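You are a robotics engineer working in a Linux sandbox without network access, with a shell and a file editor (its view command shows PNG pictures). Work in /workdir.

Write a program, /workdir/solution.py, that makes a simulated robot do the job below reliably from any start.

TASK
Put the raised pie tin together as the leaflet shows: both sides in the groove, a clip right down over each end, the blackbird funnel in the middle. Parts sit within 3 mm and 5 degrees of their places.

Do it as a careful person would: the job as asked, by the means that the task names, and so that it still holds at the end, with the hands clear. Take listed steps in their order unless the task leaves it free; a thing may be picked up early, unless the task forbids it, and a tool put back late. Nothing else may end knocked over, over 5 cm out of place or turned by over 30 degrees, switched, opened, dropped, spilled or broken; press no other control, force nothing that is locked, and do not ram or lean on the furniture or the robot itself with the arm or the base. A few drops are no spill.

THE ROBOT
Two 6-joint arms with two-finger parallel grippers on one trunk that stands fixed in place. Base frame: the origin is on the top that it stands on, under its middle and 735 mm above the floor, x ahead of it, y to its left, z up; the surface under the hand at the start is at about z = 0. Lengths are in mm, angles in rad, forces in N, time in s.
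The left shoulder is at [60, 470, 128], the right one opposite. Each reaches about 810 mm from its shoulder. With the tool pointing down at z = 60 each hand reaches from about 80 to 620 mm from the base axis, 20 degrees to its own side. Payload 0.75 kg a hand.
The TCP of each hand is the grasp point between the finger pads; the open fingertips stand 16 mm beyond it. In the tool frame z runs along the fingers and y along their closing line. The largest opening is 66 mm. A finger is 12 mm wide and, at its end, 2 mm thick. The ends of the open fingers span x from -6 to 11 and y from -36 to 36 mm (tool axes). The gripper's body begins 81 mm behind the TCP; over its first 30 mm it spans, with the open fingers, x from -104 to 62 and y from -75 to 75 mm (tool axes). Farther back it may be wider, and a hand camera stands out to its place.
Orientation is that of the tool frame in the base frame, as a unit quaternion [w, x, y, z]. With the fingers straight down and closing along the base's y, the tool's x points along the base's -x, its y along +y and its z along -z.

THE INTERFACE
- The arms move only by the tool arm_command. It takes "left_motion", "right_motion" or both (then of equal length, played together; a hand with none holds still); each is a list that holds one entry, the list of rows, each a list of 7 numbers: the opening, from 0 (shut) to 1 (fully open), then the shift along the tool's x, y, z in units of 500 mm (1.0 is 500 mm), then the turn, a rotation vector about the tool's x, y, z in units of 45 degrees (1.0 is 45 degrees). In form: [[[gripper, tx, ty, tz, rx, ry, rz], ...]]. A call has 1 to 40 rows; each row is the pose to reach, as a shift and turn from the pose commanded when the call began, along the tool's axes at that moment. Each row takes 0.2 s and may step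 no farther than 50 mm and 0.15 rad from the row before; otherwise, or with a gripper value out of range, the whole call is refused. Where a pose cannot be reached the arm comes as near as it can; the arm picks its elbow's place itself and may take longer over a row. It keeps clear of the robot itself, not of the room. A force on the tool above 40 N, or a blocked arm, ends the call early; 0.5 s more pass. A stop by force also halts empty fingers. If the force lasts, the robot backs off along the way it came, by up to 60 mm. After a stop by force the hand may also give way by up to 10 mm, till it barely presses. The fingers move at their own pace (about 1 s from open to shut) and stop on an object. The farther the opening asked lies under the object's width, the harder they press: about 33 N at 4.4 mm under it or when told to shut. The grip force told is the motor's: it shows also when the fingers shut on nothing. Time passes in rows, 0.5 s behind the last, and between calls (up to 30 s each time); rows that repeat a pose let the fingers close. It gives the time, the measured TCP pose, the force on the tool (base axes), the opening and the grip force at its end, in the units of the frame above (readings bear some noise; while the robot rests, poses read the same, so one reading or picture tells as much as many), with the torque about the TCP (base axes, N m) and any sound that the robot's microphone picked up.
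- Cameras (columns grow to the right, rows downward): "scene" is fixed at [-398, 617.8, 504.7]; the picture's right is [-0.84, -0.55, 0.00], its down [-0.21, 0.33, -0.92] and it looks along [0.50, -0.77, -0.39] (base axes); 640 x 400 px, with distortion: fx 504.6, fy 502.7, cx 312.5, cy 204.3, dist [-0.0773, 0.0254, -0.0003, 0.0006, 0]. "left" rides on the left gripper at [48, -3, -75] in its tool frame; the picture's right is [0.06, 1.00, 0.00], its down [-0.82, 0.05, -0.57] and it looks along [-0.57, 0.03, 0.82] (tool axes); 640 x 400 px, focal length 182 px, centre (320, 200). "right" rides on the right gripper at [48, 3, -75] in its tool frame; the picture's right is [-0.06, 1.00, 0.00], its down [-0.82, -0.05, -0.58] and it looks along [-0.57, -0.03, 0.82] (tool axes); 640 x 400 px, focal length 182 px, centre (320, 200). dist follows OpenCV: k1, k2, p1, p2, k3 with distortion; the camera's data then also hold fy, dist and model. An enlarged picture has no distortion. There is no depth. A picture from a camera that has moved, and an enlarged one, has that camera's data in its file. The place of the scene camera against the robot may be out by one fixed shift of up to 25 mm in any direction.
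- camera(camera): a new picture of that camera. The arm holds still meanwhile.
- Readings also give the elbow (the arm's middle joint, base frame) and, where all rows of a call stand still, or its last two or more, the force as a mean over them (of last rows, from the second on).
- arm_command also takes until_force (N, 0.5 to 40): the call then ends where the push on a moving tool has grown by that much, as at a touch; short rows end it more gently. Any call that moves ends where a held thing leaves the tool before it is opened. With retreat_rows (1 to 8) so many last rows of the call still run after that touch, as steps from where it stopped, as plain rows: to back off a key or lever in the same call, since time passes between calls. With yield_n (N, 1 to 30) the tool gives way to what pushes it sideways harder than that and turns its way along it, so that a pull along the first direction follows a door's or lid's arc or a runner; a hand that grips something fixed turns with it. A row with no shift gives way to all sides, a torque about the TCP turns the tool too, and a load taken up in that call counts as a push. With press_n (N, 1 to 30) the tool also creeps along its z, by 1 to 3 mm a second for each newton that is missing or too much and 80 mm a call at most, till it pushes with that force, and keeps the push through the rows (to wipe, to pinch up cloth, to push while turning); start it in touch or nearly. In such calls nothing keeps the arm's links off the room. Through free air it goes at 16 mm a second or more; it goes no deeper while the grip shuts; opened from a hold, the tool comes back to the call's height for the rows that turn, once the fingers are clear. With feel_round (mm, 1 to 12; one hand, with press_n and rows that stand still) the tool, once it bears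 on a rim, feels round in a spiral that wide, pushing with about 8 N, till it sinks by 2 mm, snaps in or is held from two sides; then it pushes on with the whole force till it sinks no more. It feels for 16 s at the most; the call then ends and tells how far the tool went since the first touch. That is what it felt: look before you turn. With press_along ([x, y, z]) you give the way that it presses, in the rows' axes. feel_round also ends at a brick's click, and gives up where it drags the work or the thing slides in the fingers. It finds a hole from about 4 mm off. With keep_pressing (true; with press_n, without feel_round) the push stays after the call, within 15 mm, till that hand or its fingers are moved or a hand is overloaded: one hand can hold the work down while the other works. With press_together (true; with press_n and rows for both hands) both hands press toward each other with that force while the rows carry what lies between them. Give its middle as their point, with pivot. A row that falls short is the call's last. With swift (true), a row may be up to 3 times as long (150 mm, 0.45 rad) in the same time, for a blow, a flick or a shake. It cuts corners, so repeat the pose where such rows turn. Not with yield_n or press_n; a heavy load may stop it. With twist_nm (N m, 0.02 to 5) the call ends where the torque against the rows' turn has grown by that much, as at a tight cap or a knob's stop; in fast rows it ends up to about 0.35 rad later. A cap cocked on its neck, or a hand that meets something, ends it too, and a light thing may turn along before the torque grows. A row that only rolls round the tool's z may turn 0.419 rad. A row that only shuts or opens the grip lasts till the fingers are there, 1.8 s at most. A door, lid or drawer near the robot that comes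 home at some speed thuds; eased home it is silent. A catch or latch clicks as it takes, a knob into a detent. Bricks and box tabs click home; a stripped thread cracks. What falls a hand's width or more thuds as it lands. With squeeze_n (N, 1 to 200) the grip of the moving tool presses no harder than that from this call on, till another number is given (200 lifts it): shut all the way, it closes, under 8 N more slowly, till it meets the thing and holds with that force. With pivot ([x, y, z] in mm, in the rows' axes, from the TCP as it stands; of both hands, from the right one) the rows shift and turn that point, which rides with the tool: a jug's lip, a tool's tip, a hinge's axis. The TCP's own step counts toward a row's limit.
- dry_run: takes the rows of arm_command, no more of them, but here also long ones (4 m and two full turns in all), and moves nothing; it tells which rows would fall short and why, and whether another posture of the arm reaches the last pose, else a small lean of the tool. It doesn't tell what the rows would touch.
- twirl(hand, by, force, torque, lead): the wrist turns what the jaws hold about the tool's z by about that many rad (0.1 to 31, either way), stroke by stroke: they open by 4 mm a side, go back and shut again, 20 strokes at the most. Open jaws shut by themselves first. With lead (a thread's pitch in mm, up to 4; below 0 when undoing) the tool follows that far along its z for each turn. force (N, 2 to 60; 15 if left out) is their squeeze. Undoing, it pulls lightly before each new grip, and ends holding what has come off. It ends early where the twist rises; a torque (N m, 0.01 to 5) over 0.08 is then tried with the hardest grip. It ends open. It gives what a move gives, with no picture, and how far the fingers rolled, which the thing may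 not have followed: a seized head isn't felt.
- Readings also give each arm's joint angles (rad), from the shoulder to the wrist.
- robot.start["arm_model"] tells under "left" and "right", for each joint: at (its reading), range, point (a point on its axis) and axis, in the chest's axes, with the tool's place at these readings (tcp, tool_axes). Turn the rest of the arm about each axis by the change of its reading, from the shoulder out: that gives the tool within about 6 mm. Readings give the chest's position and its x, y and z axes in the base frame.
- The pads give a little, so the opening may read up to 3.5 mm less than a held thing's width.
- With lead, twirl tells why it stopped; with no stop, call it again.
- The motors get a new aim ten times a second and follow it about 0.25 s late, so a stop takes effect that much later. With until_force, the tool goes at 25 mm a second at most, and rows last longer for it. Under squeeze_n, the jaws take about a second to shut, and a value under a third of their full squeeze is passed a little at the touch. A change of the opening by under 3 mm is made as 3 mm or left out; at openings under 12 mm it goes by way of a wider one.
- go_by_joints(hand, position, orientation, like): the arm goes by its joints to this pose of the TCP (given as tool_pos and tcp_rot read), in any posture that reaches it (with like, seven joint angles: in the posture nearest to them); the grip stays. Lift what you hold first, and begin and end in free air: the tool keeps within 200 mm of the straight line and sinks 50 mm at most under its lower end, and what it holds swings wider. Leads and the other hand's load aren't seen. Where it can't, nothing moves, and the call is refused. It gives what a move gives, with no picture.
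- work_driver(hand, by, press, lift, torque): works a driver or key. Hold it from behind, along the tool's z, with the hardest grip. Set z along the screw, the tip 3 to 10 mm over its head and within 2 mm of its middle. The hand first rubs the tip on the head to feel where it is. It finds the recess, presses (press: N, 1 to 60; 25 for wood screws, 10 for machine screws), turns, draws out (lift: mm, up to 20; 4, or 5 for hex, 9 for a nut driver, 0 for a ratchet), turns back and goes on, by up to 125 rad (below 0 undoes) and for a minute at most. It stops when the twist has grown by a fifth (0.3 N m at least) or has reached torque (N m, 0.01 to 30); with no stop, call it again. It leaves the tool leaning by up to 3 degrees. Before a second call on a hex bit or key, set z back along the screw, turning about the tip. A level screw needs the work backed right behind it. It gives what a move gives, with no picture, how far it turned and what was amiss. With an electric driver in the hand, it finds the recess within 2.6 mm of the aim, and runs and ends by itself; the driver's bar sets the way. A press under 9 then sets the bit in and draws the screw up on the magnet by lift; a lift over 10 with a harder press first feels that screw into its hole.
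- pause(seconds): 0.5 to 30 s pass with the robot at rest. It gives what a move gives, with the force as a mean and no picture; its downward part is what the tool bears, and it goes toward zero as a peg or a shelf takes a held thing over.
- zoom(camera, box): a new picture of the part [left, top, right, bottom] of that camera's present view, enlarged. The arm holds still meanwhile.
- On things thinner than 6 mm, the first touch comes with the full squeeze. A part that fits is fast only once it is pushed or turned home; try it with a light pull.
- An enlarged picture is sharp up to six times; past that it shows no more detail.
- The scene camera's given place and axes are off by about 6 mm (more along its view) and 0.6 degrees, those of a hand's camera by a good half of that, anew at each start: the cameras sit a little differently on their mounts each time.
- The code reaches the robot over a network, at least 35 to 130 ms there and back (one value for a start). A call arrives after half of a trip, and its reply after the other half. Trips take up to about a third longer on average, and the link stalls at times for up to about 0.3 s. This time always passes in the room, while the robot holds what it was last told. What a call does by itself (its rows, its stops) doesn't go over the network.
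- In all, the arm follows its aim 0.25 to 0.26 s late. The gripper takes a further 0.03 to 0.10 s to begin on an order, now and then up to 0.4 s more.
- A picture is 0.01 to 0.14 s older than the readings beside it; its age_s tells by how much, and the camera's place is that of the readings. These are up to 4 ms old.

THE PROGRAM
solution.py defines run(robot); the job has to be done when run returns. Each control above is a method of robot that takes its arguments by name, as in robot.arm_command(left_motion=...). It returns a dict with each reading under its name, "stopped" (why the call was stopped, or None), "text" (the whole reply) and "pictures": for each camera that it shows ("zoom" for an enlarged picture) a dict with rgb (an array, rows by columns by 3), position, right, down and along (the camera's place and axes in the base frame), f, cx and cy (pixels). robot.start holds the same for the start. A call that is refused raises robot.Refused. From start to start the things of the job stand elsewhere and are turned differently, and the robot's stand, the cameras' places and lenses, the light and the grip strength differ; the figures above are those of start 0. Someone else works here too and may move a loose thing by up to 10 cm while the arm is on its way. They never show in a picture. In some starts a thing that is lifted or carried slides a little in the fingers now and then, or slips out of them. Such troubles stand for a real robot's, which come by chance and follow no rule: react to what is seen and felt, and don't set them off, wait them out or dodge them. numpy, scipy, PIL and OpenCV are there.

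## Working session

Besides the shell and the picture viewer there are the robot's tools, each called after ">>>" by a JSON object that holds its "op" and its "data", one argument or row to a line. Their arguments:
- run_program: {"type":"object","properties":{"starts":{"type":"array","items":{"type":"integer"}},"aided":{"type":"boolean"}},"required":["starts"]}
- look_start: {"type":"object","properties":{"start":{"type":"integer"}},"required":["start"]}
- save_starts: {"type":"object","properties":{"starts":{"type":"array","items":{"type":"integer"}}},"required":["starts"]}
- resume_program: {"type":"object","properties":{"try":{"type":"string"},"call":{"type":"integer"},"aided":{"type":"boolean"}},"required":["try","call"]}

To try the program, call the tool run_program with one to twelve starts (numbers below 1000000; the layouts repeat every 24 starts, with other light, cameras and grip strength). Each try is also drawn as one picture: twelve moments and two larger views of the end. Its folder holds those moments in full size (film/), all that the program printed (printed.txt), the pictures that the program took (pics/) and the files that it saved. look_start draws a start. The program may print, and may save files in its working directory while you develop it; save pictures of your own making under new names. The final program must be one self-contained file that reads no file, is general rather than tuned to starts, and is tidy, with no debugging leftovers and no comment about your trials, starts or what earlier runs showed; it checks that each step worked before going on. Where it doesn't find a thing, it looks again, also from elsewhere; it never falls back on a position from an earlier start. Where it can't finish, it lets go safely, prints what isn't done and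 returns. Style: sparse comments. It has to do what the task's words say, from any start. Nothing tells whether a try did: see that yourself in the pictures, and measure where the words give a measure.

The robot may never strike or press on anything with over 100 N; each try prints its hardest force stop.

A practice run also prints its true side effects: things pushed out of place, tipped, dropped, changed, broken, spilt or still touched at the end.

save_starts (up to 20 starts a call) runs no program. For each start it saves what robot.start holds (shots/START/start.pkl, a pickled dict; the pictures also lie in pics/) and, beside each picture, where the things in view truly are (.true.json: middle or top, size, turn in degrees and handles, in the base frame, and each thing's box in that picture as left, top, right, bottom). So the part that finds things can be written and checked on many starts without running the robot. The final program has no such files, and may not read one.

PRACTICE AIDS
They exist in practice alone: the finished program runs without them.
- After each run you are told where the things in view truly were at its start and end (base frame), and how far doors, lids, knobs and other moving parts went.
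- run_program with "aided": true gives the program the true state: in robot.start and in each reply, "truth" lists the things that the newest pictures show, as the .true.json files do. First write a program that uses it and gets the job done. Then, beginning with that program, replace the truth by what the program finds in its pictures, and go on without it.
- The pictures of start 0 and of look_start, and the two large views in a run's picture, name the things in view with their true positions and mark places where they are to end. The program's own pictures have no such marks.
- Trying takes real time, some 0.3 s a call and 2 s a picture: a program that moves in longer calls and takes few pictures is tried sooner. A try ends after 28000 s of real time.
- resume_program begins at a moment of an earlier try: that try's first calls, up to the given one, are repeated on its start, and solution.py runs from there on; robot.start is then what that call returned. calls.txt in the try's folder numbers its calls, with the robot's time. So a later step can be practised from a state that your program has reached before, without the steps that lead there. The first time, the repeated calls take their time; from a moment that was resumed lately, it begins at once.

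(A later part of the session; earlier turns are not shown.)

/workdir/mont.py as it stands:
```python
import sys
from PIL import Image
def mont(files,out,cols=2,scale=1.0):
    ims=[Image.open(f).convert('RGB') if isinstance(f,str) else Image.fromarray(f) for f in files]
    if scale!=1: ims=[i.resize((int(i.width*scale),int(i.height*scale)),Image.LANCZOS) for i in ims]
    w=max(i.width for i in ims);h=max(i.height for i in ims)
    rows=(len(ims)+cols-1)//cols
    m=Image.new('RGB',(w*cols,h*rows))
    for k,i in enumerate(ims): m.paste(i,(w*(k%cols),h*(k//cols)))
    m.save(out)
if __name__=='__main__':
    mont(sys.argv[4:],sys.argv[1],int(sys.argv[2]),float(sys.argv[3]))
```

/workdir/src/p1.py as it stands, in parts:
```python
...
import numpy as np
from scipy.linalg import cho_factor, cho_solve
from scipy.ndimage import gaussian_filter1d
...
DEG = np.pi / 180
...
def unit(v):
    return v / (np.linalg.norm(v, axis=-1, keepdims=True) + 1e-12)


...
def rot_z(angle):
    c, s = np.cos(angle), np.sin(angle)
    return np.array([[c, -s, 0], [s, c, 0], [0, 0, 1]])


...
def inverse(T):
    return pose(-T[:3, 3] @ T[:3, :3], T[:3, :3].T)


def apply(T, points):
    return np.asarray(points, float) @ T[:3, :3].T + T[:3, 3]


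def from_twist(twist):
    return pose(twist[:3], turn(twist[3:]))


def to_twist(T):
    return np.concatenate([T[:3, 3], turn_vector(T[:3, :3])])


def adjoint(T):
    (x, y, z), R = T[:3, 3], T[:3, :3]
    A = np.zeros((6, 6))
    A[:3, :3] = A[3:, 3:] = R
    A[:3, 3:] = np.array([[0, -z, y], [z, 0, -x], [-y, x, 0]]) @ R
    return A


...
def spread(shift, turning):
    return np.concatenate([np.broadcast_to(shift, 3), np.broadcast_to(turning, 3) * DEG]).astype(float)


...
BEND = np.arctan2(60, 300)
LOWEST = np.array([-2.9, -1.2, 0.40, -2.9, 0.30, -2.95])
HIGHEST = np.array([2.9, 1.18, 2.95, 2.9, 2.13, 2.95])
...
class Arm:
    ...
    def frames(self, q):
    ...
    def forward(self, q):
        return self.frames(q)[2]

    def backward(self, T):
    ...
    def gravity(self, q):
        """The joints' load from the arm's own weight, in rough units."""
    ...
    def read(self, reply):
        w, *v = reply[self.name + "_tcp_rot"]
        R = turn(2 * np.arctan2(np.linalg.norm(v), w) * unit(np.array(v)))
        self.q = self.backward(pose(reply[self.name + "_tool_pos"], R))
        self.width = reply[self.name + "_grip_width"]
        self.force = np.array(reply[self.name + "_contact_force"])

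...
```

>>> {"op": "run_program", "data": {
  "starts": [36,37,38,39,40,41,42,43,44,45,46,47],
  "aided": true
}}

```text
start 36: the program ran to its end; ended at 30 s after 16 calls; force stops 0; side effects: none; picture: runs/013_start36/film.png
truly, at the start (base frame, mm): pie tin base middle [181.0, 20.0, 9.0], turned -81.0 degrees; fluted tin side middle [143.0, 311.0, 38.0], turned 64.0 degrees; fluted tin side middle [270.0, -203.0, 38.0], turned -175.0 degrees; copper clip middle [31.0, -119.0, 50.0], turned -90.0 degrees; copper clip middle [31.0, -179.0, 50.0], turned -90.0 degrees; blackbird pie funnel middle [13.0, 228.0, 46.0], turned 2.0 degrees; leaflet middle [439.0, 144.0, 133.0], turned -96.0 degrees; clip holder middle [31.0, -149.0, 33.0], turned -90.0 degrees
truly, at the end (base frame, mm): pie tin base middle [181.0, 20.0, 9.0], turned -81.0 degrees; fluted tin side middle [143.0, 311.0, 38.0], turned 64.0 degrees; fluted tin side middle [270.0, -203.0, 38.0], turned -175.0 degrees; copper clip middle [31.0, -119.0, 50.0], turned -90.0 degrees; copper clip middle [31.0, -179.0, 50.0], turned -90.0 degrees; blackbird pie funnel middle [13.0, 228.0, 46.0], turned 2.0 degrees; clip holder middle [31.0, -149.0, 33.0], turned -90.0 degrees; leaflet middle [439.0, 144.0, 133.0], turned -96.0 degrees

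start 37: the program ran to its end; ended at 31 s after 16 calls; force stops 0; side effects: none; picture: runs/013_start37/film.png
truly, at the start (base frame, mm): pie tin base middle [187.0, -70.0, 9.0], turned -77.0 degrees; fluted tin side middle [264.0, 298.0, 38.0], turned 170.0 degrees; fluted tin side middle [250.0, -319.0, 38.0], turned -98.0 degrees; copper clip middle [105.0, -253.0, 50.0], turned -88.0 degrees; blackbird pie funnel middle [57.0, 89.0, 46.0], turned -71.0 degrees; clip holder middle [106.0, -283.0, 33.0], turned -88.0 degrees; leaflet middle [472.0, -125.0, 133.0], turned -93.0 degrees
truly, at the end (base frame, mm): pie tin base middle [187.0, -70.0, 9.0], turned -77.0 degrees; fluted tin side middle [264.0, 298.0, 38.0], turned 170.0 degrees; fluted tin side middle [250.0, -319.0, 38.0], turned -98.0 degrees; copper clip middle [105.0, -253.0, 50.0], turned -88.0 degrees; copper clip middle [107.0, -313.0, 50.0], turned -88.0 degrees; blackbird pie funnel middle [57.0, 89.0, 46.0], turned -71.0 degrees; clip holder middle [106.0, -283.0, 33.0], turned -88.0 degrees; leaflet middle [472.0, -125.0, 133.0], turned -93.0 degrees

start 38: the program ran to its end; ended at 31 s after 16 calls; force stops 0; side effects: none; picture: runs/013_start38/film.png
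truly, at the start (base frame, mm): pie tin base middle [229.0, -86.0, 9.0], turned -100.0 degrees; fluted tin side middle [238.0, 274.0, 38.0], turned -12.0 degrees; fluted tin side middle [401.0, -360.0, 38.0], turned -18.0 degrees; copper clip middle [40.0, -189.0, 50.0], turned -116.0 degrees; copper clip middle [14.0, -243.0, 50.0], turned -116.0 degrees; blackbird pie funnel middle [224.0, 131.0, 46.0], turned 157.0 degrees; leaflet middle [457.0, -48.0, 133.0], turned -97.0 degrees; clip holder middle [27.0, -216.0, 33.0], turned -116.0 degrees
truly, at the end (base frame, mm): pie tin base middle [229.0, -86.0, 9.0], turned -100.0 degrees; fluted tin side middle [238.0, 274.0, 38.0], turned -12.0 degrees; fluted tin side middle [401.0, -360.0, 38.0], turned -18.0 degrees; copper clip middle [40.0, -189.0, 50.0], turned -116.0 degrees; copper clip middle [14.0, -243.0, 50.0], turned -116.0 degrees; blackbird pie funnel middle [224.0, 131.0, 46.0], turned 157.0 degrees; clip holder middle [27.0, -216.0, 33.0], turned -116.0 degrees; leaflet middle [457.0, -48.0, 133.0], turned -97.0 degrees

start 39: the program ran to its end; ended at 31 s after 16 calls; force stops 0; side effects: none; picture: runs/013_start39/film.png
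truly, at the start (base frame, mm): pie tin base middle [179.0, 4.0, 9.0], turned 85.0 degrees; fluted tin side middle [338.0, 322.0, 38.0], turned -14.0 degrees; fluted tin side middle [258.0, -249.0, 38.0], turned -97.0 degrees; copper clip middle [95.0, -202.0, 50.0], turned -114.0 degrees; copper clip middle [71.0, -257.0, 50.0], turned -114.0 degrees; blackbird pie funnel middle [173.0, 187.0, 46.0], turned 103.0 degrees
truly, at the end (base frame, mm): pie tin base middle [179.0, 4.0, 9.0], turned 85.0 degrees; fluted tin side middle [338.0, 322.0, 38.0], turned -14.0 degrees; fluted tin side middle [258.0, -249.0, 38.0], turned -97.0 degrees; copper clip middle [95.0, -202.0, 50.0], turned -114.0 degrees; copper clip middle [71.0, -257.0, 50.0], turned -114.0 degrees; blackbird pie funnel middle [173.0, 187.0, 46.0], turned 103.0 degrees; clip holder middle [83.0, -229.0, 33.0], turned -114.0 degrees; leaflet middle [483.0, -93.0, 133.0], turned -76.0 degrees

start 40: the program ran to its end; ended at 31 s after 16 calls; force stops 0; side effects: none; picture: runs/013_start40/film.png
truly, at the start (base frame, mm): pie tin base middle [191.0, -46.0, 9.0], turned 100.0 degrees; fluted tin side middle [234.0, 306.0, 38.0], turned 101.0 degrees; fluted tin side middle [235.0, -363.0, 38.0], turned 163.0 degrees; copper clip middle [30.0, -221.0, 50.0], turned -79.0 degrees; copper clip middle [42.0, -280.0, 50.0], turned -79.0 degrees; blackbird pie funnel middle [-20.0, 177.0, 46.0], turned -146.0 degrees; leaflet middle [435.0, 14.0, 133.0], turned -81.0 degrees; clip holder middle [36.0, -251.0, 33.0], turned -79.0 degrees
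truly, at the end (base frame, mm): pie tin base middle [191.0, -46.0, 9.0], turned 100.0 degrees; fluted tin side middle [234.0, 306.0, 38.0], turned 101.0 degrees; fluted tin side middle [235.0, -363.0, 38.0], turned 163.0 degrees; copper clip middle [30.0, -221.0, 50.0], turned -79.0 degrees; copper clip middle [42.0, -280.0, 50.0], turned -79.0 degrees; blackbird pie funnel middle [-20.0, 177.0, 46.0], turned -146.0 degrees; clip holder middle [36.0, -251.0, 33.0], turned -79.0 degrees; leaflet middle [435.0, 14.0, 133.0], turned -81.0 degrees

start 41: the program ran to its end; ended at 30 s after 16 calls; force stops 0; side effects: none; picture: runs/013_start41/film.png
truly, at the start (base frame, mm): pie tin base middle [253.0, 63.0, 9.0], turned 88.0 degrees; fluted tin side middle [333.0, 355.0, 38.0], turned 47.0 degrees; fluted tin side middle [283.0, -280.0, 38.0], turned -100.0 degrees; copper clip middle [124.0, -118.0, 50.0], turned -64.0 degrees; copper clip middle [150.0, -172.0, 50.0], turned -64.0 degrees; blackbird pie funnel middle [158.0, 238.0, 46.0], turned 21.0 degrees; leaflet middle [495.0, -67.0, 133.0], turned -103.0 degrees; clip holder middle [137.0, -145.0, 33.0], turned -64.0 degrees
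truly, at the end (base frame, mm): pie tin base middle [253.0, 63.0, 9.0], turned 88.0 degrees; fluted tin side middle [333.0, 355.0, 38.0], turned 47.0 degrees; fluted tin side middle [283.0, -280.0, 38.0], turned -100.0 degrees; copper clip middle [124.0, -118.0, 50.0], turned -64.0 degrees; copper clip middle [150.0, -172.0, 50.0], turned -64.0 degrees; blackbird pie funnel middle [158.0, 238.0, 46.0], turned 21.0 degrees; clip holder middle [137.0, -145.0, 33.0], turned -64.0 degrees; leaflet middle [495.0, -67.0, 133.0], turned -103.0 degrees

start 42: the program ran to its end; ended at 30 s after 16 calls; force stops 0; side effects: none; picture: runs/013_start42/film.png
truly, at the start (base frame, mm): pie tin base middle [189.0, -15.0, 9.0], turned -102.0 degrees; fluted tin side middle [275.0, 274.0, 38.0], turned -106.0 degrees; fluted tin side middle [260.0, -335.0, 38.0], turned 110.0 degrees; blackbird pie funnel middle [96.0, 243.0, 46.0], turned -141.0 degrees; leaflet middle [500.0, 66.0, 133.0], turned -102.0 degrees
truly, at the end (base frame, mm): pie tin base middle [189.0, -15.0, 9.0], turned -102.0 degrees; fluted tin side middle [275.0, 274.0, 38.0], turned -106.0 degrees; fluted tin side middle [260.0, -335.0, 38.0], turned 110.0 degrees; copper clip middle [43.0, -165.0, 50.0], turned -77.0 degrees; copper clip middle [57.0, -224.0, 50.0], turned -77.0 degrees; blackbird pie funnel middle [96.0, 243.0, 46.0], turned -141.0 degrees; clip holder middle [50.0, -194.0, 33.0], turned -77.0 degrees; leaflet middle [500.0, 66.0, 133.0], turned -102.0 degrees

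start 43: the program ran to its end; ended at 31 s after 16 calls; force stops 0; side effects: none; picture: runs/013_start43/film.png
truly, at the start (base frame, mm): pie tin base middle [188.0, 49.0, 9.0], turned 15.0 degrees; fluted tin side middle [272.0, 196.0, 38.0], turned 8.0 degrees; fluted tin side middle [242.0, -255.0, 38.0], turned 111.0 degrees; copper clip middle [46.0, -132.0, 50.0], turned -87.0 degrees; copper clip middle [49.0, -192.0, 50.0], turned -87.0 degrees; blackbird pie funnel middle [50.0, 177.0, 46.0], turned -157.0 degrees
truly, at the end (base frame, mm): pie tin base middle [188.0, 49.0, 9.0], turned 15.0 degrees; fluted tin side middle [272.0, 196.0, 38.0], turned 8.0 degrees; fluted tin side middle [242.0, -255.0, 38.0], turned 111.0 degrees; copper clip middle [46.0, -132.0, 50.0], turned -87.0 degrees; copper clip middle [49.0, -192.0, 50.0], turned -87.0 degrees; blackbird pie funnel middle [50.0, 177.0, 46.0], turned -157.0 degrees; clip holder middle [48.0, -162.0, 33.0], turned -87.0 degrees

start 44: the program ran to its end; ended at 32 s after 16 calls; force stops 0; side effects: none; picture: runs/013_start44/film.png
truly, at the start (base frame, mm): pie tin base middle [186.0, -6.0, 9.0], turned 49.0 degrees; fluted tin side middle [106.0, 265.0, 38.0], turned 146.0 degrees; fluted tin side middle [290.0, -352.0, 38.0], turned 29.0 degrees; copper clip middle [32.0, -272.0, 50.0], turned -68.0 degrees; copper clip middle [55.0, -328.0, 50.0], turned -68.0 degrees; blackbird pie funnel middle [-5.0, -127.0, 46.0], turned -121.0 degrees; leaflet middle [437.0, -24.0, 133.0], turned -89.0 degrees; clip holder middle [44.0, -300.0, 33.0], turned -68.0 degrees
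truly, at the end (base frame, mm): pie tin base middle [186.0, -6.0, 9.0], turned 49.0 degrees; fluted tin side middle [106.0, 265.0, 38.0], turned 146.0 degrees; fluted tin side middle [290.0, -352.0, 38.0], turned 29.0 degrees; copper clip middle [32.0, -272.0, 50.0], turned -68.0 degrees; copper clip middle [55.0, -328.0, 50.0], turned -68.0 degrees; blackbird pie funnel middle [-5.0, -127.0, 46.0], turned -121.0 degrees; clip holder middle [44.0, -300.0, 33.0], turned -68.0 degrees; leaflet middle [437.0, -24.0, 133.0], turned -89.0 degrees

start 45: the program ran to its end; ended at 30 s after 16 calls; force stops 0; side effects: none; picture: runs/013_start45/film.png
truly, at the start (base frame, mm): pie tin base middle [183.0, -56.0, 9.0], turned -84.0 degrees; fluted tin side middle [196.0, 315.0, 38.0], turned 30.0 degrees; fluted tin side middle [272.0, -340.0, 38.0], turned 92.0 degrees; copper clip middle [9.0, -188.0, 50.0], turned -85.0 degrees; copper clip middle [14.0, -248.0, 50.0], turned -85.0 degrees; blackbird pie funnel middle [120.0, 95.0, 46.0], turned 93.0 degrees
truly, at the end (base frame, mm): pie tin base middle [183.0, -56.0, 9.0], turned -84.0 degrees; fluted tin side middle [196.0, 315.0, 38.0], turned 30.0 degrees; fluted tin side middle [272.0, -340.0, 38.0], turned 92.0 degrees; copper clip middle [9.0, -188.0, 50.0], turned -85.0 degrees; copper clip middle [14.0, -248.0, 50.0], turned -85.0 degrees; blackbird pie funnel middle [120.0, 95.0, 46.0], turned 93.0 degrees; clip holder middle [11.0, -218.0, 33.0], turned -85.0 degrees; leaflet middle [486.0, 48.0, 133.0], turned -96.0 degrees

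start 46: the program ran to its end; ended at 32 s after 16 calls; force stops 0; side effects: none; picture: runs/013_start46/film.png
truly, at the start (base frame, mm): pie tin base middle [156.0, -37.0, 9.0], turned -77.0 degrees; fluted tin side middle [132.0, 197.0, 38.0], turned -84.0 degrees; fluted tin side middle [263.0, -287.0, 38.0], turned -100.0 degrees; copper clip middle [14.0, -102.0, 50.0], turned -94.0 degrees; copper clip middle [9.0, -162.0, 50.0], turned -94.0 degrees; blackbird pie funnel middle [-22.0, 130.0, 46.0], turned 39.0 degrees; leaflet middle [455.0, 61.0, 133.0], turned -83.0 degrees; clip holder middle [12.0, -132.0, 33.0], turned -94.0 degrees
truly, at the end (base frame, mm): pie tin base middle [156.0, -37.0, 9.0], turned -77.0 degrees; fluted tin side middle [132.0, 197.0, 38.0], turned -84.0 degrees; fluted tin side middle [263.0, -287.0, 38.0], turned -100.0 degrees; copper clip middle [14.0, -102.0, 50.0], turned -94.0 degrees; copper clip middle [9.0, -162.0, 50.0], turned -94.0 degrees; blackbird pie funnel middle [-22.0, 130.0, 46.0], turned 39.0 degrees; clip holder middle [12.0, -132.0, 33.0], turned -94.0 degrees; leaflet middle [455.0, 61.0, 133.0], turned -83.0 degrees

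start 47: the program ran to its end; ended at 31 s after 16 calls; force stops 0; side effects: none; picture: runs/013_start47/film.png
truly, at the start (base frame, mm): pie tin base middle [203.0, 114.0, 9.0], turned 69.0 degrees; fluted tin side middle [300.0, 364.0, 38.0], turned -155.0 degrees; fluted tin side middle [260.0, -233.0, 38.0], turned 56.0 degrees; copper clip middle [69.0, -156.0, 50.0], turned -110.0 degrees; copper clip middle [49.0, -212.0, 50.0], turned -110.0 degrees; blackbird pie funnel middle [34.0, 315.0, 46.0], turned 6.0 degrees; leaflet middle [501.0, -12.0, 133.0], turned -80.0 degrees; clip holder middle [59.0, -184.0, 33.0], turned -110.0 degrees
truly, at the end (base frame, mm): pie tin base middle [203.0, 114.0, 9.0], turned 69.0 degrees; fluted tin side middle [300.0, 364.0, 38.0], turned -155.0 degrees; fluted tin side middle [260.0, -233.0, 38.0], turned 56.0 degrees; copper clip middle [69.0, -156.0, 50.0], turned -110.0 degrees; copper clip middle [49.0, -212.0, 50.0], turned -110.0 degrees; blackbird pie funnel middle [34.0, 315.0, 46.0], turned 6.0 degrees; clip holder middle [59.0, -184.0, 33.0], turned -110.0 degrees
```

```bash
cd /workdir
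cat > src/p2.py <<'E'


# ---------------------------------------------------------------- shapes

BRIGHT, DARK, WARM, RIDGE = range(4)
EDGE = np.dtype([("point", float, 3), ("tangent", float, 3), ("outward", float, 3),
                 ("faces", float, (2, 3)), ("kind", int), ("outline", bool)])


def creases(corners, spacing):
    """Points along a convex piece's edges, with their direction and the two faces that meet there."""
    hull = ConvexHull(corners)
    for face, neighbours in enumerate(hull.neighbors):
        for k, other in enumerate(neighbours):
            faces = hull.equations[[face, other], :3]
            if other > face and faces[0] @ faces[1] < 0.99999:
                a, b = hull.points[np.delete(hull.simplices[face], k)]
                count = max(1, round(np.linalg.norm(b - a) / spacing))
                for share in (np.arange(count) + 0.5) / count:
                    yield a + share * (b - a), unit(b - a), faces


def outline(corners, kind, spacing, keep=lambda point: True):
    """Edges that show wherever they bound a convex piece."""
    return [(point, tangent, unit(faces.sum(0)), faces, kind, True)
            for point, tangent, faces in creases(corners, spacing) if keep(point)]


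def line(points, outward, kind, facing=None):
    """A fixed edge; with facing, it shows only from that side."""
    points = np.asarray(points, float)
    outward = np.broadcast_to(outward, points.shape)
    faces = [(Z, -Z)] * len(points) if facing is None else [(n, 0 * n) for n in facing]
    return [(p, t, o, f, kind, False)
            for p, t, o, f in zip(points, unit(np.gradient(points, axis=0)), outward, faces)]


def box(xs, ys, zs):
    return np.array(list(itertools.product(xs, ys, zs)), float)


def circle(count):
    angles = np.arange(count) * 2 * np.pi / count
    return np.stack([np.cos(angles), np.sin(angles), 0 * angles], 1)


def lathe(profile, count=20):
    return np.vstack([radius * circle(count) + z * Z for z, radius in profile])


class Body:
    """Convex pieces, for clearance and hiding, and the edges that a camera can fit."""

    def __init__(self, pieces, edges=(), spacing=14):
        planes = [np.unique(ConvexHull(p).equations.round(4), axis=0) for p in pieces]
        self.planes = np.vstack(planes)
        self.firsts = np.cumsum([0] + [len(p) for p in planes[:-1]])
        self.corners = np.vstack(pieces)
        points = np.vstack([self.corners] + [[c[0] for c in creases(p, spacing)] for p in pieces])
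        self.points = points[np.unique((points / 5).round(), axis=0, return_index=True)[1]]
        self.centre = (self.corners.min(0) + self.corners.max(0)) / 2
        self.radius = np.linalg.norm(self.corners - self.centre, axis=1).max()
        self.edges = np.array(list(edges), EDGE)

    def clearance(self, points):
        near = points[np.linalg.norm(points - self.centre, axis=1) < self.radius + FAR]
        heights = near @ self.planes[:, :3].T + self.planes[:, 3]
        return np.maximum.reduceat(heights, self.firsts, axis=1).min(initial=FAR)

    def hides(self, eye, points, margin=0.0, beyond=-2.0):
        """Which lines of sight meet the body, up to so far beyond their points."""
        start = self.planes[:, :3] @ eye + self.planes[:, 3] - margin
        closing = (eye - points) @ self.planes[:, :3].T
        crossing = start / np.where(np.abs(closing) < 1e-9, 1e-9, closing)
        enter = np.maximum.reduceat(np.where(closing > -1e-9, crossing, 0), self.firsts, axis=1)
        leave = np.minimum.reduceat(np.where(closing > -1e-9, np.inf, crossing), self.firsts, axis=1)
        end = 1 + beyond / np.linalg.norm(eye - points, axis=1)
        return (np.maximum(enter, 0) < np.minimum(leave, end[:, None])).any(1)


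FAR = 40.0


def gap(these, those):
    """The least clearance between two lists of (body, pose), up to FAR."""
    least = FAR
    for (a, A), (b, B) in itertools.product(these, those):
        if np.linalg.norm(apply(A, a.centre) - apply(B, b.centre)) < a.radius + b.radius + least:
            T = inverse(B) @ A
            least = min(least, b.clearance(apply(T, a.points)), a.clearance(apply(inverse(T), b.points)))
    return least


ARC_CENTRE, WALL_RADIUS, PLATE_RADIUS = 42.67, 90.6, 109.1
GROOVE_FLOOR, ISLAND_TOP, RING_TOP = 4.0, 11.0, 17.0
SIDE_HEIGHT, FLANGE_END, CLIP_PLACE = 75.0, 102.0, 90.0
SLOT_DEPTH, CLIP_HEIGHT, BLADE_TOP = 50.0, 68.0, 66.0


def arc(radius, z, count, share=1.0):
    """One of the two curves of the tin's oval, and its outward directions."""
    angles = np.arccos(ARC_CENTRE / radius) * share * np.linspace(-1, 1, count)
    outward = np.stack([np.sin(angles), np.cos(angles), 0 * angles], 1)
    return radius * outward + [0, -ARC_CENTRE, z], outward


def oval(radius, heights, count=11):
    half = np.vstack([arc(radius, z, count)[0] for z in heights])
    return np.vstack([half, half * [-1, -1, 1]])


def make_base():
    points, outward = arc(PLATE_RADIUS, 3.7, 56, 0.97)
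    edges = [e for flip in ([1, 1, 1], [-1, -1, 1]) for e in line(points * flip, outward * flip, BRIGHT)]
    return Body([oval(PLATE_RADIUS, (0, GROOVE_FLOOR)), oval(96.5, (1, ISLAND_TOP)),
                 lathe([(1, 20.3), (RING_TOP, 20.3)], 10)], edges)


def make_side():
    inner, outer = (arc(WALL_RADIUS + d, 0, 11, s)[0] for d, s in ((-1.1, 1), (1.1, 0.975)))
    walls = [np.vstack([inner[k:k + 2], outer[k:k + 2]]) for k in range(10)]
    walls += [box((79 * s, FLANGE_END * s), (0, 2.4), (0,)) for s in (-1, 1)]
    rim, outward = arc(WALL_RADIUS, SIDE_HEIGHT - 0.2, 56, 0.94)
    edges = line(rim, Z, RIDGE)
    for s in (-1, 1):
        edges += line([(s * x, 1.0, SIDE_HEIGHT - 0.2) for x in np.arange(83, 99, 2.5)], Z, RIDGE)
        foot = arc(WALL_RADIUS + 1.2 * s, 1.2, 28, 0.9)
        edges += line(foot[0], Z, RIDGE, facing=s * foot[1] - 0.2 * Z)
    return Body([np.vstack([w, w + SIDE_HEIGHT * Z]) for w in walls], edges)


def make_funnel():
    trunk = lathe([(0, 16.2), (30, 16.5), (45, 16), (56, 13.5), (70, 9.8)])
    head = lathe([(69, 9.8), (77, 10), (83, 9.7), (89, 7.5), (92, 3)], 12)
    beak = [np.vstack([lathe([(0, 3)], 8) + root, tip]) for root, tip in BEAK]
    edges = outline(trunk, DARK, 4, lambda p: 15 < p[2] < 69) + outline(head, DARK, 3, lambda p: 70 < p[2] < 89)
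    edges += outline(trunk, BRIGHT, 4, lambda p: 1 < p[2] < 11)
    for z, outward in ((0, -Z), (12, Z)):
        edges += line(16.2 * circle(32) + z * Z, outward, BRIGHT, facing=circle(32) - 0.03 * Z)
    for cone in beak:
        edges += outline(cone, WARM, 2, lambda p: p[2] > 93)
    return Body([trunk, head, *beak], edges)


def make_clip():
    def prism(section):
        return np.array([(x, y, z) for x in (-4.5, 4.5) for y, z in section], float)

    half = [(5.4, SLOT_DEPTH), (8, 56.5), (8, 63), (6, 66.5), (2.5, CLIP_HEIGHT)]
    pieces = [prism([(s * y, z) for y, z in half for s in (-1, 1)])]
    prong = [(5, 0), (6.9, 0), (5.4, SLOT_DEPTH), (2.8, SLOT_DEPTH), (2.8, 6)]
    pieces += [prism([(s * y, z) for y, z in prong]) for s in (-1, 1)]
    return Body(pieces, [e for p in pieces for e in outline(p, WARM, 2.5)], spacing=8)


def make_holder():
    plate = box((-55, 55), (-25, 25), (0, 10))
    blades = [box((x - 8, x + 8), (-2.4, 2.4), (1, BLADE_TOP)) for x in (-30, 30)]
    return Body([plate, *blades], outline(plate, WARM, 4))


def make_finger(s):
    """The finger on side s of the tool's y, with its pad at y = 0."""
    sections = [((-1.5, 8), 2, 16), ((-6, 11), 7, 0), ((-14, 21), 31, -42), ((-16, 24), 36, -81)]
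    return Body([np.vstack([box(xs, (0, s * thickness), (z,)) for xs, thickness, z in sections])], spacing=9)


def make_fingertips():
    """The outline of the fully open fingers as their own camera sees it."""
    edges = []
    for s in (-1, 1):
        for a, b, outward in FINGER_LINES:
            edges += line(np.linspace(a, b, 8) * [1, s, 1], np.multiply(outward, [1, s, 1]), DARK)
    return Body([box((-1, 1), (-1, 1), (-200, -199))], edges)


BEAK = [((0, -2, 90), (0, -2, 104)), ((0, 3, 90), (0, 10, 103))]
FINGER_LINES = [((7, 33.4, 16), (-0.5, 33.4, 16), (0, -1, 1)),
                ((-2, 33.4, 14), (-5.5, 33.6, -4), (-1, -1, 0)),
                ((8.5, 35.5, 14), (15, 47, -19), (1, 0, 0))]

BASE, SIDE, FUNNEL, CLIP, HOLDER = make_base(), make_side(), make_funnel(), make_clip(), make_holder()
LEAFLET = Body([np.vstack([box((-210, 210), (-97, 97), (0,)), box((-210, 210), (36, 46), (265,))])], spacing=30)
FINGERS, FINGERTIPS = {s: make_finger(s) for s in (-1, 1)}, make_fingertips()
PALM = Body([box((-38, 38), (-75, 75), (-111, -81)), box((-106, -30), (-25, 25), (-152, -102)),
             box((-34, 34), (-34, 34), (-228, -111))], spacing=20)
LENS = Body([box((34, 62), (-16, 16), (-95, -66))])
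LIMB = Body([box((-32, 32), (-36, 36), (-20, 310))], spacing=35)
POLE = Body([lathe([(0, 48), (95, 48)], 10), lathe([(90, 36), (135, 30)], 8),
             np.vstack([lathe([(100, 24)], 8), lathe([(700, 24)], 8) - 170 * X])], spacing=30)
PEDESTAL = Body([lathe([(0, 108), (16, 108)], 8), lathe([(0, 76), (160, 70)], 8),
                 box((-190, -60), (-55, 55), (0, 75))], spacing=30)
E
cat > src/p3.py <<'E'


# ---------------------------------------------------------------- estimation

class Unknown:
    """Numbers that the graph estimates; their prior is zero."""

    def __init__(self, graph, sigma):
        self.value, self.sigma = np.zeros(len(sigma)), np.asarray(sigma, float)
        self.index = graph.add(self)


class Link(Unknown):
    """An uncertain pose in a chain of poses."""

    def __init__(self, graph, prior, sigma):
        super().__init__(graph, sigma)
        self.prior = prior

    def pose(self):
        return self.prior @ from_twist(self.value)

    def extend(self, T):
        T = T @ self.pose()
        return T, adjoint(T)


class Stance:
    """The start of a chain: a hand at given joint readings."""

    def __init__(self, hand, q):
        self.hand, self.q, self.load, self.index = hand, q, hand.gravity(q), hand.errors.index

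    def extend(self, _):
        axes, origins, T = self.hand.frames(self.q + self.hand.error(self.load))
        twists = np.hstack([np.cross(origins, axes), axes]).T
        return T, np.hstack([twists, twists * self.load])


def chain_pose(chain):
    T = np.eye(4)
    for element in chain:
        T = element.extend(T)[0]
    return T


class Graph:
    """Least squares over the arms' errors and the things' poses, from all sightings."""

    def __init__(self):
        self.unknowns, self.sightings, self.covariance = [], [], np.zeros((0, 0))

    def add(self, unknown):
        first = len(self.covariance)
        self.covariance = block_diag(self.covariance, np.diag(unknown.sigma ** 2))
        self.unknowns.append(unknown)
        return slice(first, len(self.covariance))

    def relative(self, origin, target):
        """The pose of one chain's end from the other's, and its derivative in the target's frame."""
        ends, J = [], np.zeros((6, len(self.covariance)))
        for chain, sign in ((origin, -1), (target, 1)):
            T = np.eye(4)
            for element in chain:
                T, columns = element.extend(T)
                J[:, element.index] += sign * columns
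            ends.append(T)
        return inverse(ends[0]) @ ends[1], adjoint(inverse(ends[1])) @ J

    def predict(self, origin, target):
        T, J = self.relative(origin, target)
        return T, J @ self.covariance @ J.T

    def solve(self, rounds=2):
        sigma = np.concatenate([u.sigma for u in self.unknowns])
        for _ in range(rounds):
            rows, misses = [np.diag(1 / sigma)], [np.concatenate([u.value for u in self.unknowns]) / sigma]
            for camera, target, match in self.sightings:
                T, J = self.relative(camera, target)
                miss = match.weights @ to_twist(inverse(match.T) @ T) + match.miss
                trust = 1 if match.fresh else (1 + (miss @ miss / 25) ** 2) ** -0.25
                rows.append(trust * match.weights @ J)
                misses.append(trust * miss)
            A = np.vstack(rows) * sigma
            self.covariance = np.linalg.inv(A.T @ A) * np.outer(sigma, sigma)
            step = -self.covariance @ (np.concatenate(misses) @ A / sigma)
            for u in self.unknowns:
                u.value = u.value + step[u.index]
            for _, _, match in self.sightings:
                match.fresh = False


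class Hand(Arm):
    """An arm with its calibration: true poses instead of read ones."""

    def __init__(self, robot, name, graph):
        super().__init__(robot, name)
        self.graph, self.held, self.tint = graph, None, np.array([75.0, 100.0, 130.0])
        self.errors = Unknown(graph, [0.015, 0.02, 0.02, 0.05, 0.05, 0.05, 1e-3, 0.02, 0.025, 0.08, 0.08, 0.05])
        data = robot.start["pictures"][name]
        left, _, right = np.linalg.svd(np.stack([data["right"], data["down"], data["along"]], 1))
        camera = pose(data["position"], left @ right)
        self.mount = Link(graph, inverse(self.forward(self.q)) @ camera, spread(3.5, 0.5))
        self.renew()

    def renew(self):
        """Allows for a new small error, as after a long move or a change of load."""
        self.drift, self.drift_q = Link(self.graph, np.eye(4), spread(0.3, 0.08)), self.q

    def error(self, load):
        return self.errors.value[:6] + self.errors.value[6:] * load

    def chain(self):
        if np.linalg.norm(self.q - self.drift_q) > 0.6:
            self.renew()
        return [Stance(self, self.q), self.drift]

    def tool(self, q=None):
        q = self.q if q is None else q
        return self.forward(q + self.error(self.gravity(q))) @ self.drift.pose()

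    def joints(self, T):
        """The readings at which the tool truly has this pose, or None."""
        true = self.backward(T @ inverse(self.drift.pose()))
        q = true - self.error(self.gravity(true - self.error(self.gravity(true))))
        return q if (q > LOWEST).all() and (q < HIGHEST).all() and true[2] > BEND + 0.05 else None

    def bodies(self, q=None, opening=None):
        """The fingers, the rest of the hand and the two limbs."""
        q = self.q if q is None else q
        opening = self.width if opening is None else opening
        axes, origins, _ = self.frames(q)
        T = self.tool(q)
        parts = [(FINGERS[s], T @ pose(s * opening / 2 * Y)) for s in (-1, 1)] + [(PALM, T), (LENS, T)]
        for a, b in (origins[2:4], origins[1:3]):
            along = unit(b - a)
            parts.append((LIMB, pose(a, np.stack([np.cross(axes[1], along), axes[1], along], 1))))
        return parts


class Thing:
    """A thing on the table, on another thing or in a hand."""

    def __init__(self, name, body):
        self.name, self.body, self.parent, self.link = name, body, None, None

    def put(self, graph, parent, T, sigma):
        self.parent, self.link = parent, Link(graph, T, sigma)

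    def chain(self):
        return (self.parent.chain() if self.parent else []) + [self.link]

    def known(self):
        return self.link is not None and (not isinstance(self.parent, Thing) or self.parent.known())

    def pose(self):
        return chain_pose(self.chain())
E
cat > src/p4.py <<'E'


# ---------------------------------------------------------------- vision

def ramp(value, low, high):
    return np.clip((value - low) / (high - low), 0, 1)


def warmth(colours):
    return (colours[..., 0] - colours[..., 2]) / (colours[..., 0] + colours[..., 2] + 0.2)


class Picture:
    """A hand camera's picture, with colours relative to the table top's."""

    def __init__(self, hand, other, data):
        rgb = data["rgb"].astype(np.float32)
        self.hand, self.f = hand, data["f"]
        self.size = np.array(rgb.shape[1::-1])
        self.centre = np.array([data["cx"], data["cy"]]) - 0.5
        r, g, b = rgb[::4, ::4].reshape(-1, 3).T
        blue = (b > 1.2 * r) & (g > 1.07 * r) & (b > 0.97 * g) & (b > 50)
        if blue.mean() > 0.05:
            tint = np.median([r[blue], g[blue], b[blue]], axis=1)
            hand.tint = tint if self.f < 250 else hand.tint * tint[1] / hand.tint[1]
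        self.colours = rgb / hand.tint.astype(np.float32)
        self.chain = hand.chain() + [hand.mount]
        self.own = [(body, inverse(hand.tool()) @ T) for body, T in hand.bodies()[:2]]
        self.others = other.bodies() + hand.bodies()[4:]

    def pose(self):
        return chain_pose(self.chain)

    def project(self, points):
        return points[..., :2] / np.maximum(points[..., 2:], 1) * self.f + self.centre

    def covers(self, points):
        pixels = self.project(points)
        return (points[..., 2] > 15) & ((pixels > 3) & (pixels < self.size - 4)).all(-1)

    def robot(self):
        """The robot's parts in the camera's frame."""
        to_camera, from_tool = inverse(self.pose()), inverse(self.hand.mount.pose())
        return [(b, from_tool @ T) for b, T in self.own] + [(b, to_camera @ T) for b, T in self.others]


def visible_edges(body, T, blockers, covers):
    """The edges of a body that a camera sees; all poses are in the camera's frame."""
    eye = inverse(T)[:3, 3]
    facing = np.einsum("nkj,nj->nk", body.edges["faces"], eye - body.edges["point"]) > 0
    edges = body.edges[(facing[:, 0] != facing[:, 1]) & covers(apply(T, body.edges["point"]))]
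    sight = unit(edges["point"] - eye)
    edges = edges[np.linalg.norm(np.cross(sight, edges["tangent"]), axis=1) > 0.2]
    outside = edges["point"] + 0.4 * edges["outward"] * edges["outline"][:, None]
    edges = edges[~body.hides(eye, outside, -0.2, np.where(edges["outline"], 1000.0, -2.5))]
    middle = apply(T, body.centre)
    for blocker, B in blockers:
        centre = apply(B, blocker.centre)
        share = np.clip(centre @ middle / (middle @ middle), 0, 1)
        if len(edges) and np.linalg.norm(centre - share * middle) < blocker.radius + body.radius:
            back = inverse(B)
            edges = edges[~blocker.hides(back[:3, 3], apply(back @ T, edges["point"]), 1.0, -4.0)]
    return edges


def edge_geometry(edges, T, f):
    """Each edge point in the camera's frame, its outward direction in the picture, and how far
    it moves that way, in pixels, with a twist of the body."""
    R, points = T[:3, :3], apply(T, edges["point"])
    across = np.cross(points, edges["tangent"] @ R.T)
    across *= np.where(((edges["outward"] @ R.T) * across).sum(1) < 0, -1, 1)[:, None]
    across /= np.linalg.norm(across[:, :2], axis=1, keepdims=True) + 1e-9
    slope = across * (f / np.maximum(points[:, 2:], 1)) @ R
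    return points, across[:, :2], np.hstack([slope, np.cross(edges["point"], slope)])


def edge_response(picture, edges, pixels, normals, offsets, grain, widths):
    """How strongly, and how clearly, each edge shows at offsets of half a grain along its normal."""
    spots = pixels[:, None] + offsets[:, None] * normals[:, None]
    aside = grain * normals[:, None, ::-1] * [1, -1]
    colours = sum(cv2.remap(picture.colours, (spots + k * aside).astype(np.float32), None, cv2.INTER_LINEAR,
                            borderMode=cv2.BORDER_REPLICATE) for k in (-1, 0, 1)) / 3
    kind = edges["kind"][:, None]
    value = np.select([kind == DARK, kind == WARM], [-colours.mean(-1), warmth(colours)], colours[..., 0])
    response = -6 * gaussian_filter1d(value, 2, order=1, mode="nearest")
    smooth = gaussian_filter1d(value, 1.5, mode="nearest")
    flank = (widths / grain + 3).round().astype(int)[:, None]
    left, right = (np.take_along_axis(smooth, (np.arange(len(offsets)) + s * flank).clip(0, len(offsets) - 1), 1)
                   for s in (-1, 1))
    crest = gaussian_filter1d(value, max(1.5, 0.6 * np.median(widths) / grain), mode="nearest")
    height = np.where(kind == RIDGE, 2 * (smooth - np.maximum(left, right)), response)
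    level = np.where(kind == WARM, 0.4, np.abs(gaussian_filter1d(value, 5, mode="nearest")) + 0.15)
    return np.where(kind == RIDGE, crest, response), np.tanh(np.maximum(height, 0) / level / 0.4)


class Match:
    """A body's pose in a camera's frame, from its edges and a Gaussian expectation."""

    def __init__(self, picture, body, T, covariance, blockers, rng):
        self.T, self.count, self.share, self.fresh = T, 0, 0.0, True
        prior, doubt, step = np.linalg.inv(covariance), covariance, np.zeros(6)
        for stage in range(7):
            if stage in (0, 3):
                edges = visible_edges(body, self.T, blockers, picture.covers)
                if len(edges) < 8:
                    return
            points, normals, J = edge_geometry(edges, self.T, picture.f)
            scale = picture.f / np.maximum(points[:, 2], 15)
            grain = max(0.7, 0.25 * np.median(scale))
            reach = min(3 * np.sqrt(((J @ doubt) * J).sum(1).max()), 90 * grain)
            offsets = np.arange(-(n := int(2 * reach / grain) + 14), n + 1) * grain / 2
            response, score = edge_response(picture, edges, picture.project(points), normals, offsets, grain,
                                            2.2 * scale)
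            move, window = np.zeros(6), max(2 * grain, reach / 5)
            if reach > 3 * grain:
                move = self.search(score, J, doubt, prior, step, grain, window, rng)
            found, clarity = self.peaks(response, score, offsets, J @ move, window)
            noise = np.hypot(0.35, 0.15 * scale) * max(1, np.sqrt(len(edges) / 25))
            for spread_ in np.geomspace(window, max(grain, window / 3), 4):
                weight = clarity / noise ** 2 / (1 + ((found - J @ move) / spread_) ** 2) ** 2
                information = J.T @ (J * weight[:, None])
                move = np.linalg.solve(information + prior, J.T @ (weight * found) - prior @ step)
            step = step + move
            self.T, doubt = T @ from_twist(step), doubt * 0.2
        left = found - J @ move
        agreeing = (np.abs(left) < 1.3 * grain) & (clarity > 0.3)
        self.count, self.share = agreeing.sum(), agreeing.mean()
        self.surprise = np.sqrt(step @ prior @ step)
        self.edges, self.agreeing, self.left = edges, agreeing, left
        self.summarise(J * np.sqrt(weight)[:, None], left * np.sqrt(weight))

    @staticmethod
    def search(score, J, doubt, prior, step, grain, window, rng):
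        """The likeliest of many random moves."""
        tolerant = cv2.dilate(score.astype(np.float32), np.ones((1, 2 * int(window / grain) + 1), np.uint8))
        moves = rng.standard_normal((1500, 6)) @ np.linalg.cholesky(doubt).T * rng.uniform(0, 1.5, (1500, 1))
        columns = (moves @ J.T * 2 / grain + score.shape[1] / 2).astype(int).clip(0, score.shape[1] - 1)
        support = tolerant[np.arange(len(J)), columns].mean(1)
        return moves[np.argmax(60 * support - 0.5 * (((moves + step) @ prior) * (moves + step)).sum(1))]

    @staticmethod
    def peaks(response, score, offsets, expected, window):
        before, here, after = response[:, :-2], response[:, 1:-1], response[:, 2:]
        nearness = np.exp(-0.5 * ((offsets[1:-1] - expected[:, None]) / window) ** 2)
        merit = score[:, 1:-1] * ((here >= before) & (here > after)) * (nearness > 0.05)
        best = np.arange(len(merit)), (merit * nearness).argmax(1)
        bend = np.minimum(before[best] - 2 * here[best] + after[best], -1e-9)
        fine = np.clip((before[best] - after[best]) / (2 * bend), -0.5, 0.5) * (offsets[1] - offsets[0])
        return offsets[1:-1][best[1]] + fine, merit[best]

    def summarise(self, J, left):
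        """Condenses the edges into six weighted equations, with a floor for model and reading errors."""
        Q, R = np.linalg.qr(J)
        lever = adjoint(inverse(self.T)) * spread(0.1, 0.045)
        floor = np.diag(spread(0.12, 0.08) ** 2) + lever @ lever.T
        whiten = np.linalg.inv(np.linalg.cholesky(np.eye(6) + R @ floor @ R.T))
        self.weights, self.miss = whiten @ R, -whiten @ Q.T @ left
E
sed -i 's/^from scipy.linalg import cho_factor, cho_solve/from scipy.linalg import block_diag/' src/p1.py
cat > build.sh <<'E'
cd /workdir; cat src/p?.py > pie.py
E
sh build.sh
cat > dev/off.py <<'E'
import sys; sys.path[:0]=['/workdir','/workdir/dev']
import os; os.environ['OPENBLAS_NUM_THREADS']='1'
from pie import *
import pickle,glob,time
from mont import mont
np.set_printoptions(precision=2,suppress=True,linewidth=170)
NAMES={'pie tin base':BASE,'fluted tin side':SIDE,'blackbird pie funnel':FUNNEL,'copper clip':CLIP,'clip holder':HOLDER,'leaflet':LEAFLET}
def true_pose(t):
    b=NAMES[t['name']];T=pose(t['centre'],rot_z(t['yaw']*DEG))
    return T@pose([0,-24.5 if b is SIDE else 0,-t['size'][2]/2])
def load(s):
    f=sorted(glob.glob(f'/workdir/runs/01[23]_start{s}/log.pkl'))[-1];L=pickle.load(open(f,'rb'));th={}
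    for n,k,r in L:
        for t in r.get('truth',[]): th[t['name'],tuple(t['centre'])]=t
    return L,[(NAMES[t['name']],true_pose(t)) for t in th.values() if t['name'] in NAMES]
def survey(L,graph):
    class R: start=L[0][2]
    H={n:Hand(R,n,graph) for n in('left','right')};P=[]
    for n,k,r in L[1:]:
        if n=='camera':
            h=k['camera'];P.append(Picture(H[h],H['left' if h=='right' else 'right'],r['pictures'][h]));P[-1].rgb=r['pictures'][h]['rgb']
        else:
            for h in H.values(): h.read(r)
    return H,P
def draw(p,items,k=3,crop=True,size=420):
    """items: (body,T cam frame,edges or None,agreeing or None)"""
    pts=[];cols=[]
    for b,T,e,ok in items:
        if e is None: e=visible_edges(b,T,[],p.covers)
        u=p.project(apply(T,e['point']));pts+=list(u);cols+=[(0,255,0) if ok is not None and ok[i] else (255,0,0) for i in range(len(u))]
    pts=np.array(pts).reshape(-1,2);rgb=p.rgb if hasattr(p,'rgb') else np.clip(p.colours*p.hand.tint,0,255).astype(np.uint8)
    if crop and len(pts): c=(pts.min(0)+pts.max(0))/2;k=size/(np.ptp(pts,axis=0).max()*1.2+10);o=size/2-k*c;sz=(size,size)
    else: o=np.zeros(2);sz=(int(640*k),int(400*k))
    im=cv2.warpAffine(rgb,np.array([[k,0,o[0]],[0,k,o[1]]],float),sz,flags=cv2.INTER_CUBIC)
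    for u,c in zip(pts,cols): cv2.circle(im,tuple(((u*k+o)*16).astype(int)),20,c,-1,cv2.LINE_AA,4)
    return im
E
cat > dev/c1.py <<'E'
from off import *
rng=np.random.default_rng(0);out=[];D={'left':[],'right':[]};ims=[]
for s in range(24,48):
    L,th=load(s);g=Graph();H,P=survey(L,g)
    for p in P[:2]:
        T,C=g.predict(p.chain,p.chain[:-1]);m=Match(p,FINGERTIPS,T,C+1e-6*np.eye(6),[],rng)
        D[p.hand.name].append(np.r_[to_twist(inverse(p.hand.mount.prior)@inverse(m.T))*[1,1,1,57,57,57],m.share,H[p.hand.name].width])
        if s<27: ims.append(draw(p,[(FINGERTIPS,m.T,m.edges,m.agreeing)],size=640)[150:480])
for h in D: print(h,np.mean(D[h],0),np.std(D[h],0),np.min(D[h],0)[6])
mont(ims,'/tmp/m.png',3)
E
cd dev; time python3 c1.py
```

```text
left [-1.39  2.03 -1.15  0.51 -0.07 -0.14  0.9  65.98] [1.88 1.78 4.81 0.18 0.11 0.2  0.06 0.07] 0.7708333333333334
right [-0.63  1.28 -1.23  0.53 -0.03  0.04  0.9  65.98] [2.03 2.24 3.66 0.13 0.12 0.23 0.05 0.07] 0.8125
real	0m3.182s
user	0m2.798s
sys	0m0.223s
```

View /tmp/m.png

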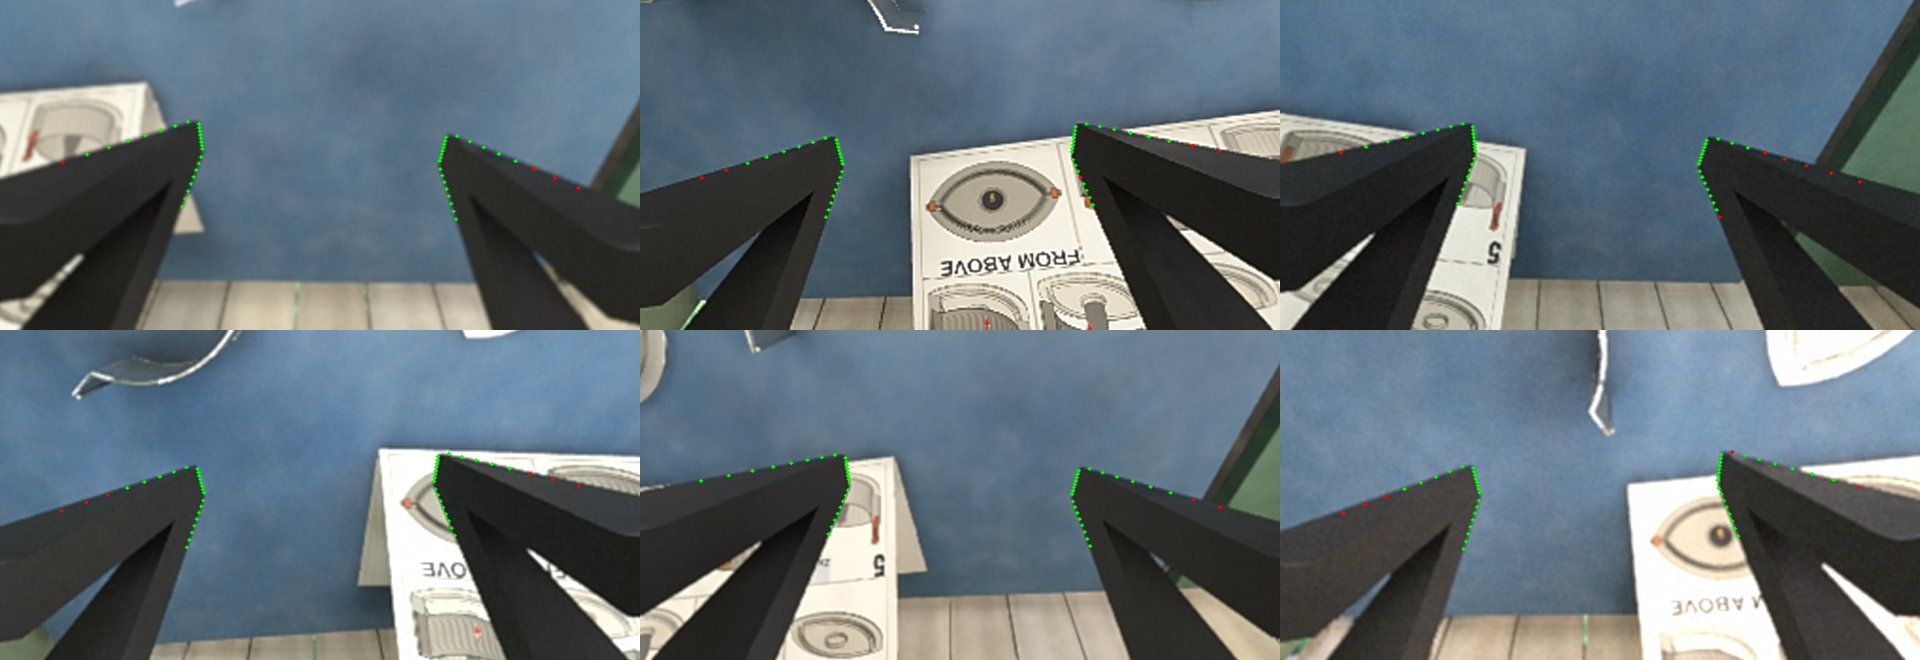

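```bash
cd /workdir; sed -i 's/spread(3.5, 0.5))/spread((2.4, 2.4, 4.5), 0.4))/' src/p3.py; sh build.sh; cat > dev/c2.py <<'E'
from off import *
import pie
rng=np.random.default_rng(0);S=[]
for s in range(24,48):
    L,th=load(s);g=Graph();H,P=survey(L,g)
    for p in P[2:]: S.append((s,p,*g.predict(p.chain,p.chain[:-1])))
lines=[np.array(l,float) for l in FINGER_LINES]
for it in range(4):
    pie.FINGER_LINES=lines;B=make_fingertips();A=[];b=[];keys={}
    for s,p,T,C in S:
        m=Match(p,B,T,C+1e-6*np.eye(6),[],rng)
        if len(m.edges)<48: continue
        k=keys.setdefault((s,p.hand.name),(len(keys),C,T))[0]
        pts,n,J=edge_geometry(m.edges,m.T,p.f);tot=m.left+J@to_twist(inverse(T)@m.T)
        for i in range(48):
            if abs(m.left[i])>2.5: continue
            r=np.zeros(6+6*48);r[6+6*k:12+6*k]=J[i];l=(i%24)//8;t=(i%8)/7;d=np.array([[0,1,0],[0,1,0],[1,0,0]][l])*[1,-1 if i<24 else 1,1]
            if l==0: d=np.array([0,-1 if i<24 else 1,0])
            r[2*l:2*l+2]=J[i,:3]@d*np.array([1-t,t]);A.append(r/.8);b.append(tot[i]/.8)
    for k,C,T in keys.values():
        W=np.linalg.inv(np.linalg.cholesky(C+1e-6*np.eye(6)))
        for w in W: r=np.zeros(6+6*48);r[6+6*k:12+6*k]=w;A.append(r);b.append(0)
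    x=np.linalg.lstsq(np.array(A),np.array(b),rcond=None)[0];res=(np.array(A)@x-b)*.8
    for l in range(3):
        for e in range(2): lines[l][e]+=x[2*l+e]*np.array([[0,1,0],[0,1,0],[1,0,0]][l])
    M=np.array([to_twist(T@from_twist(x[6+6*k:12+6*k])@inverse(T)) for k,C,T in keys.values()])*[1,1,1,57,57,57]
    print(x[:6],res.std(),M.mean(0),M.std(0))
print([l[:2].round(2).tolist() for l in lines])
E
cd dev; time python3 c2.py
```

```text
[-1.69 -1.7  -1.4  -1.32 -0.12  0.76] 0.48847754002838223 [ 0.95  0.78 -3.56 -0.03  0.07  0.01] [1.74 1.81 3.99 0.46 0.21 0.25]
[-0.3  -0.28 -0.05 -0.06  0.36  0.47] 0.4285872214106828 [ 0.89  1.2  -4.13 -0.04  0.09  0.01] [1.73 1.75 4.   0.23 0.29 0.25]
[-6.03 -5.99 -5.71 -5.74 -3.   -3.04] 0.8552799978093952 [  0.67   3.68 -22.45  -0.12   0.12  -0.02] [1.58 1.73 3.28 0.2  0.48 0.26]
[-23.6  -23.65 -23.07 -23.   -12.55 -12.8 ] 2.0614701531568884 [ -0.01  13.04 -94.55  -0.42   0.08  -0.2 ] [1.21 1.65 0.66 0.22 0.63 0.74]
[[[7.0, 1.78, 16.0], [-0.5, 1.78, 16.0]], [[-2.0, 3.17, 14.0], [-5.5, 3.48, -4.0]], [[-6.8, 35.5, 14.0], [0.39, 47.0, -19.0]]]
real	0m10.412s
user	0m9.612s
sys	0m0.689s
```

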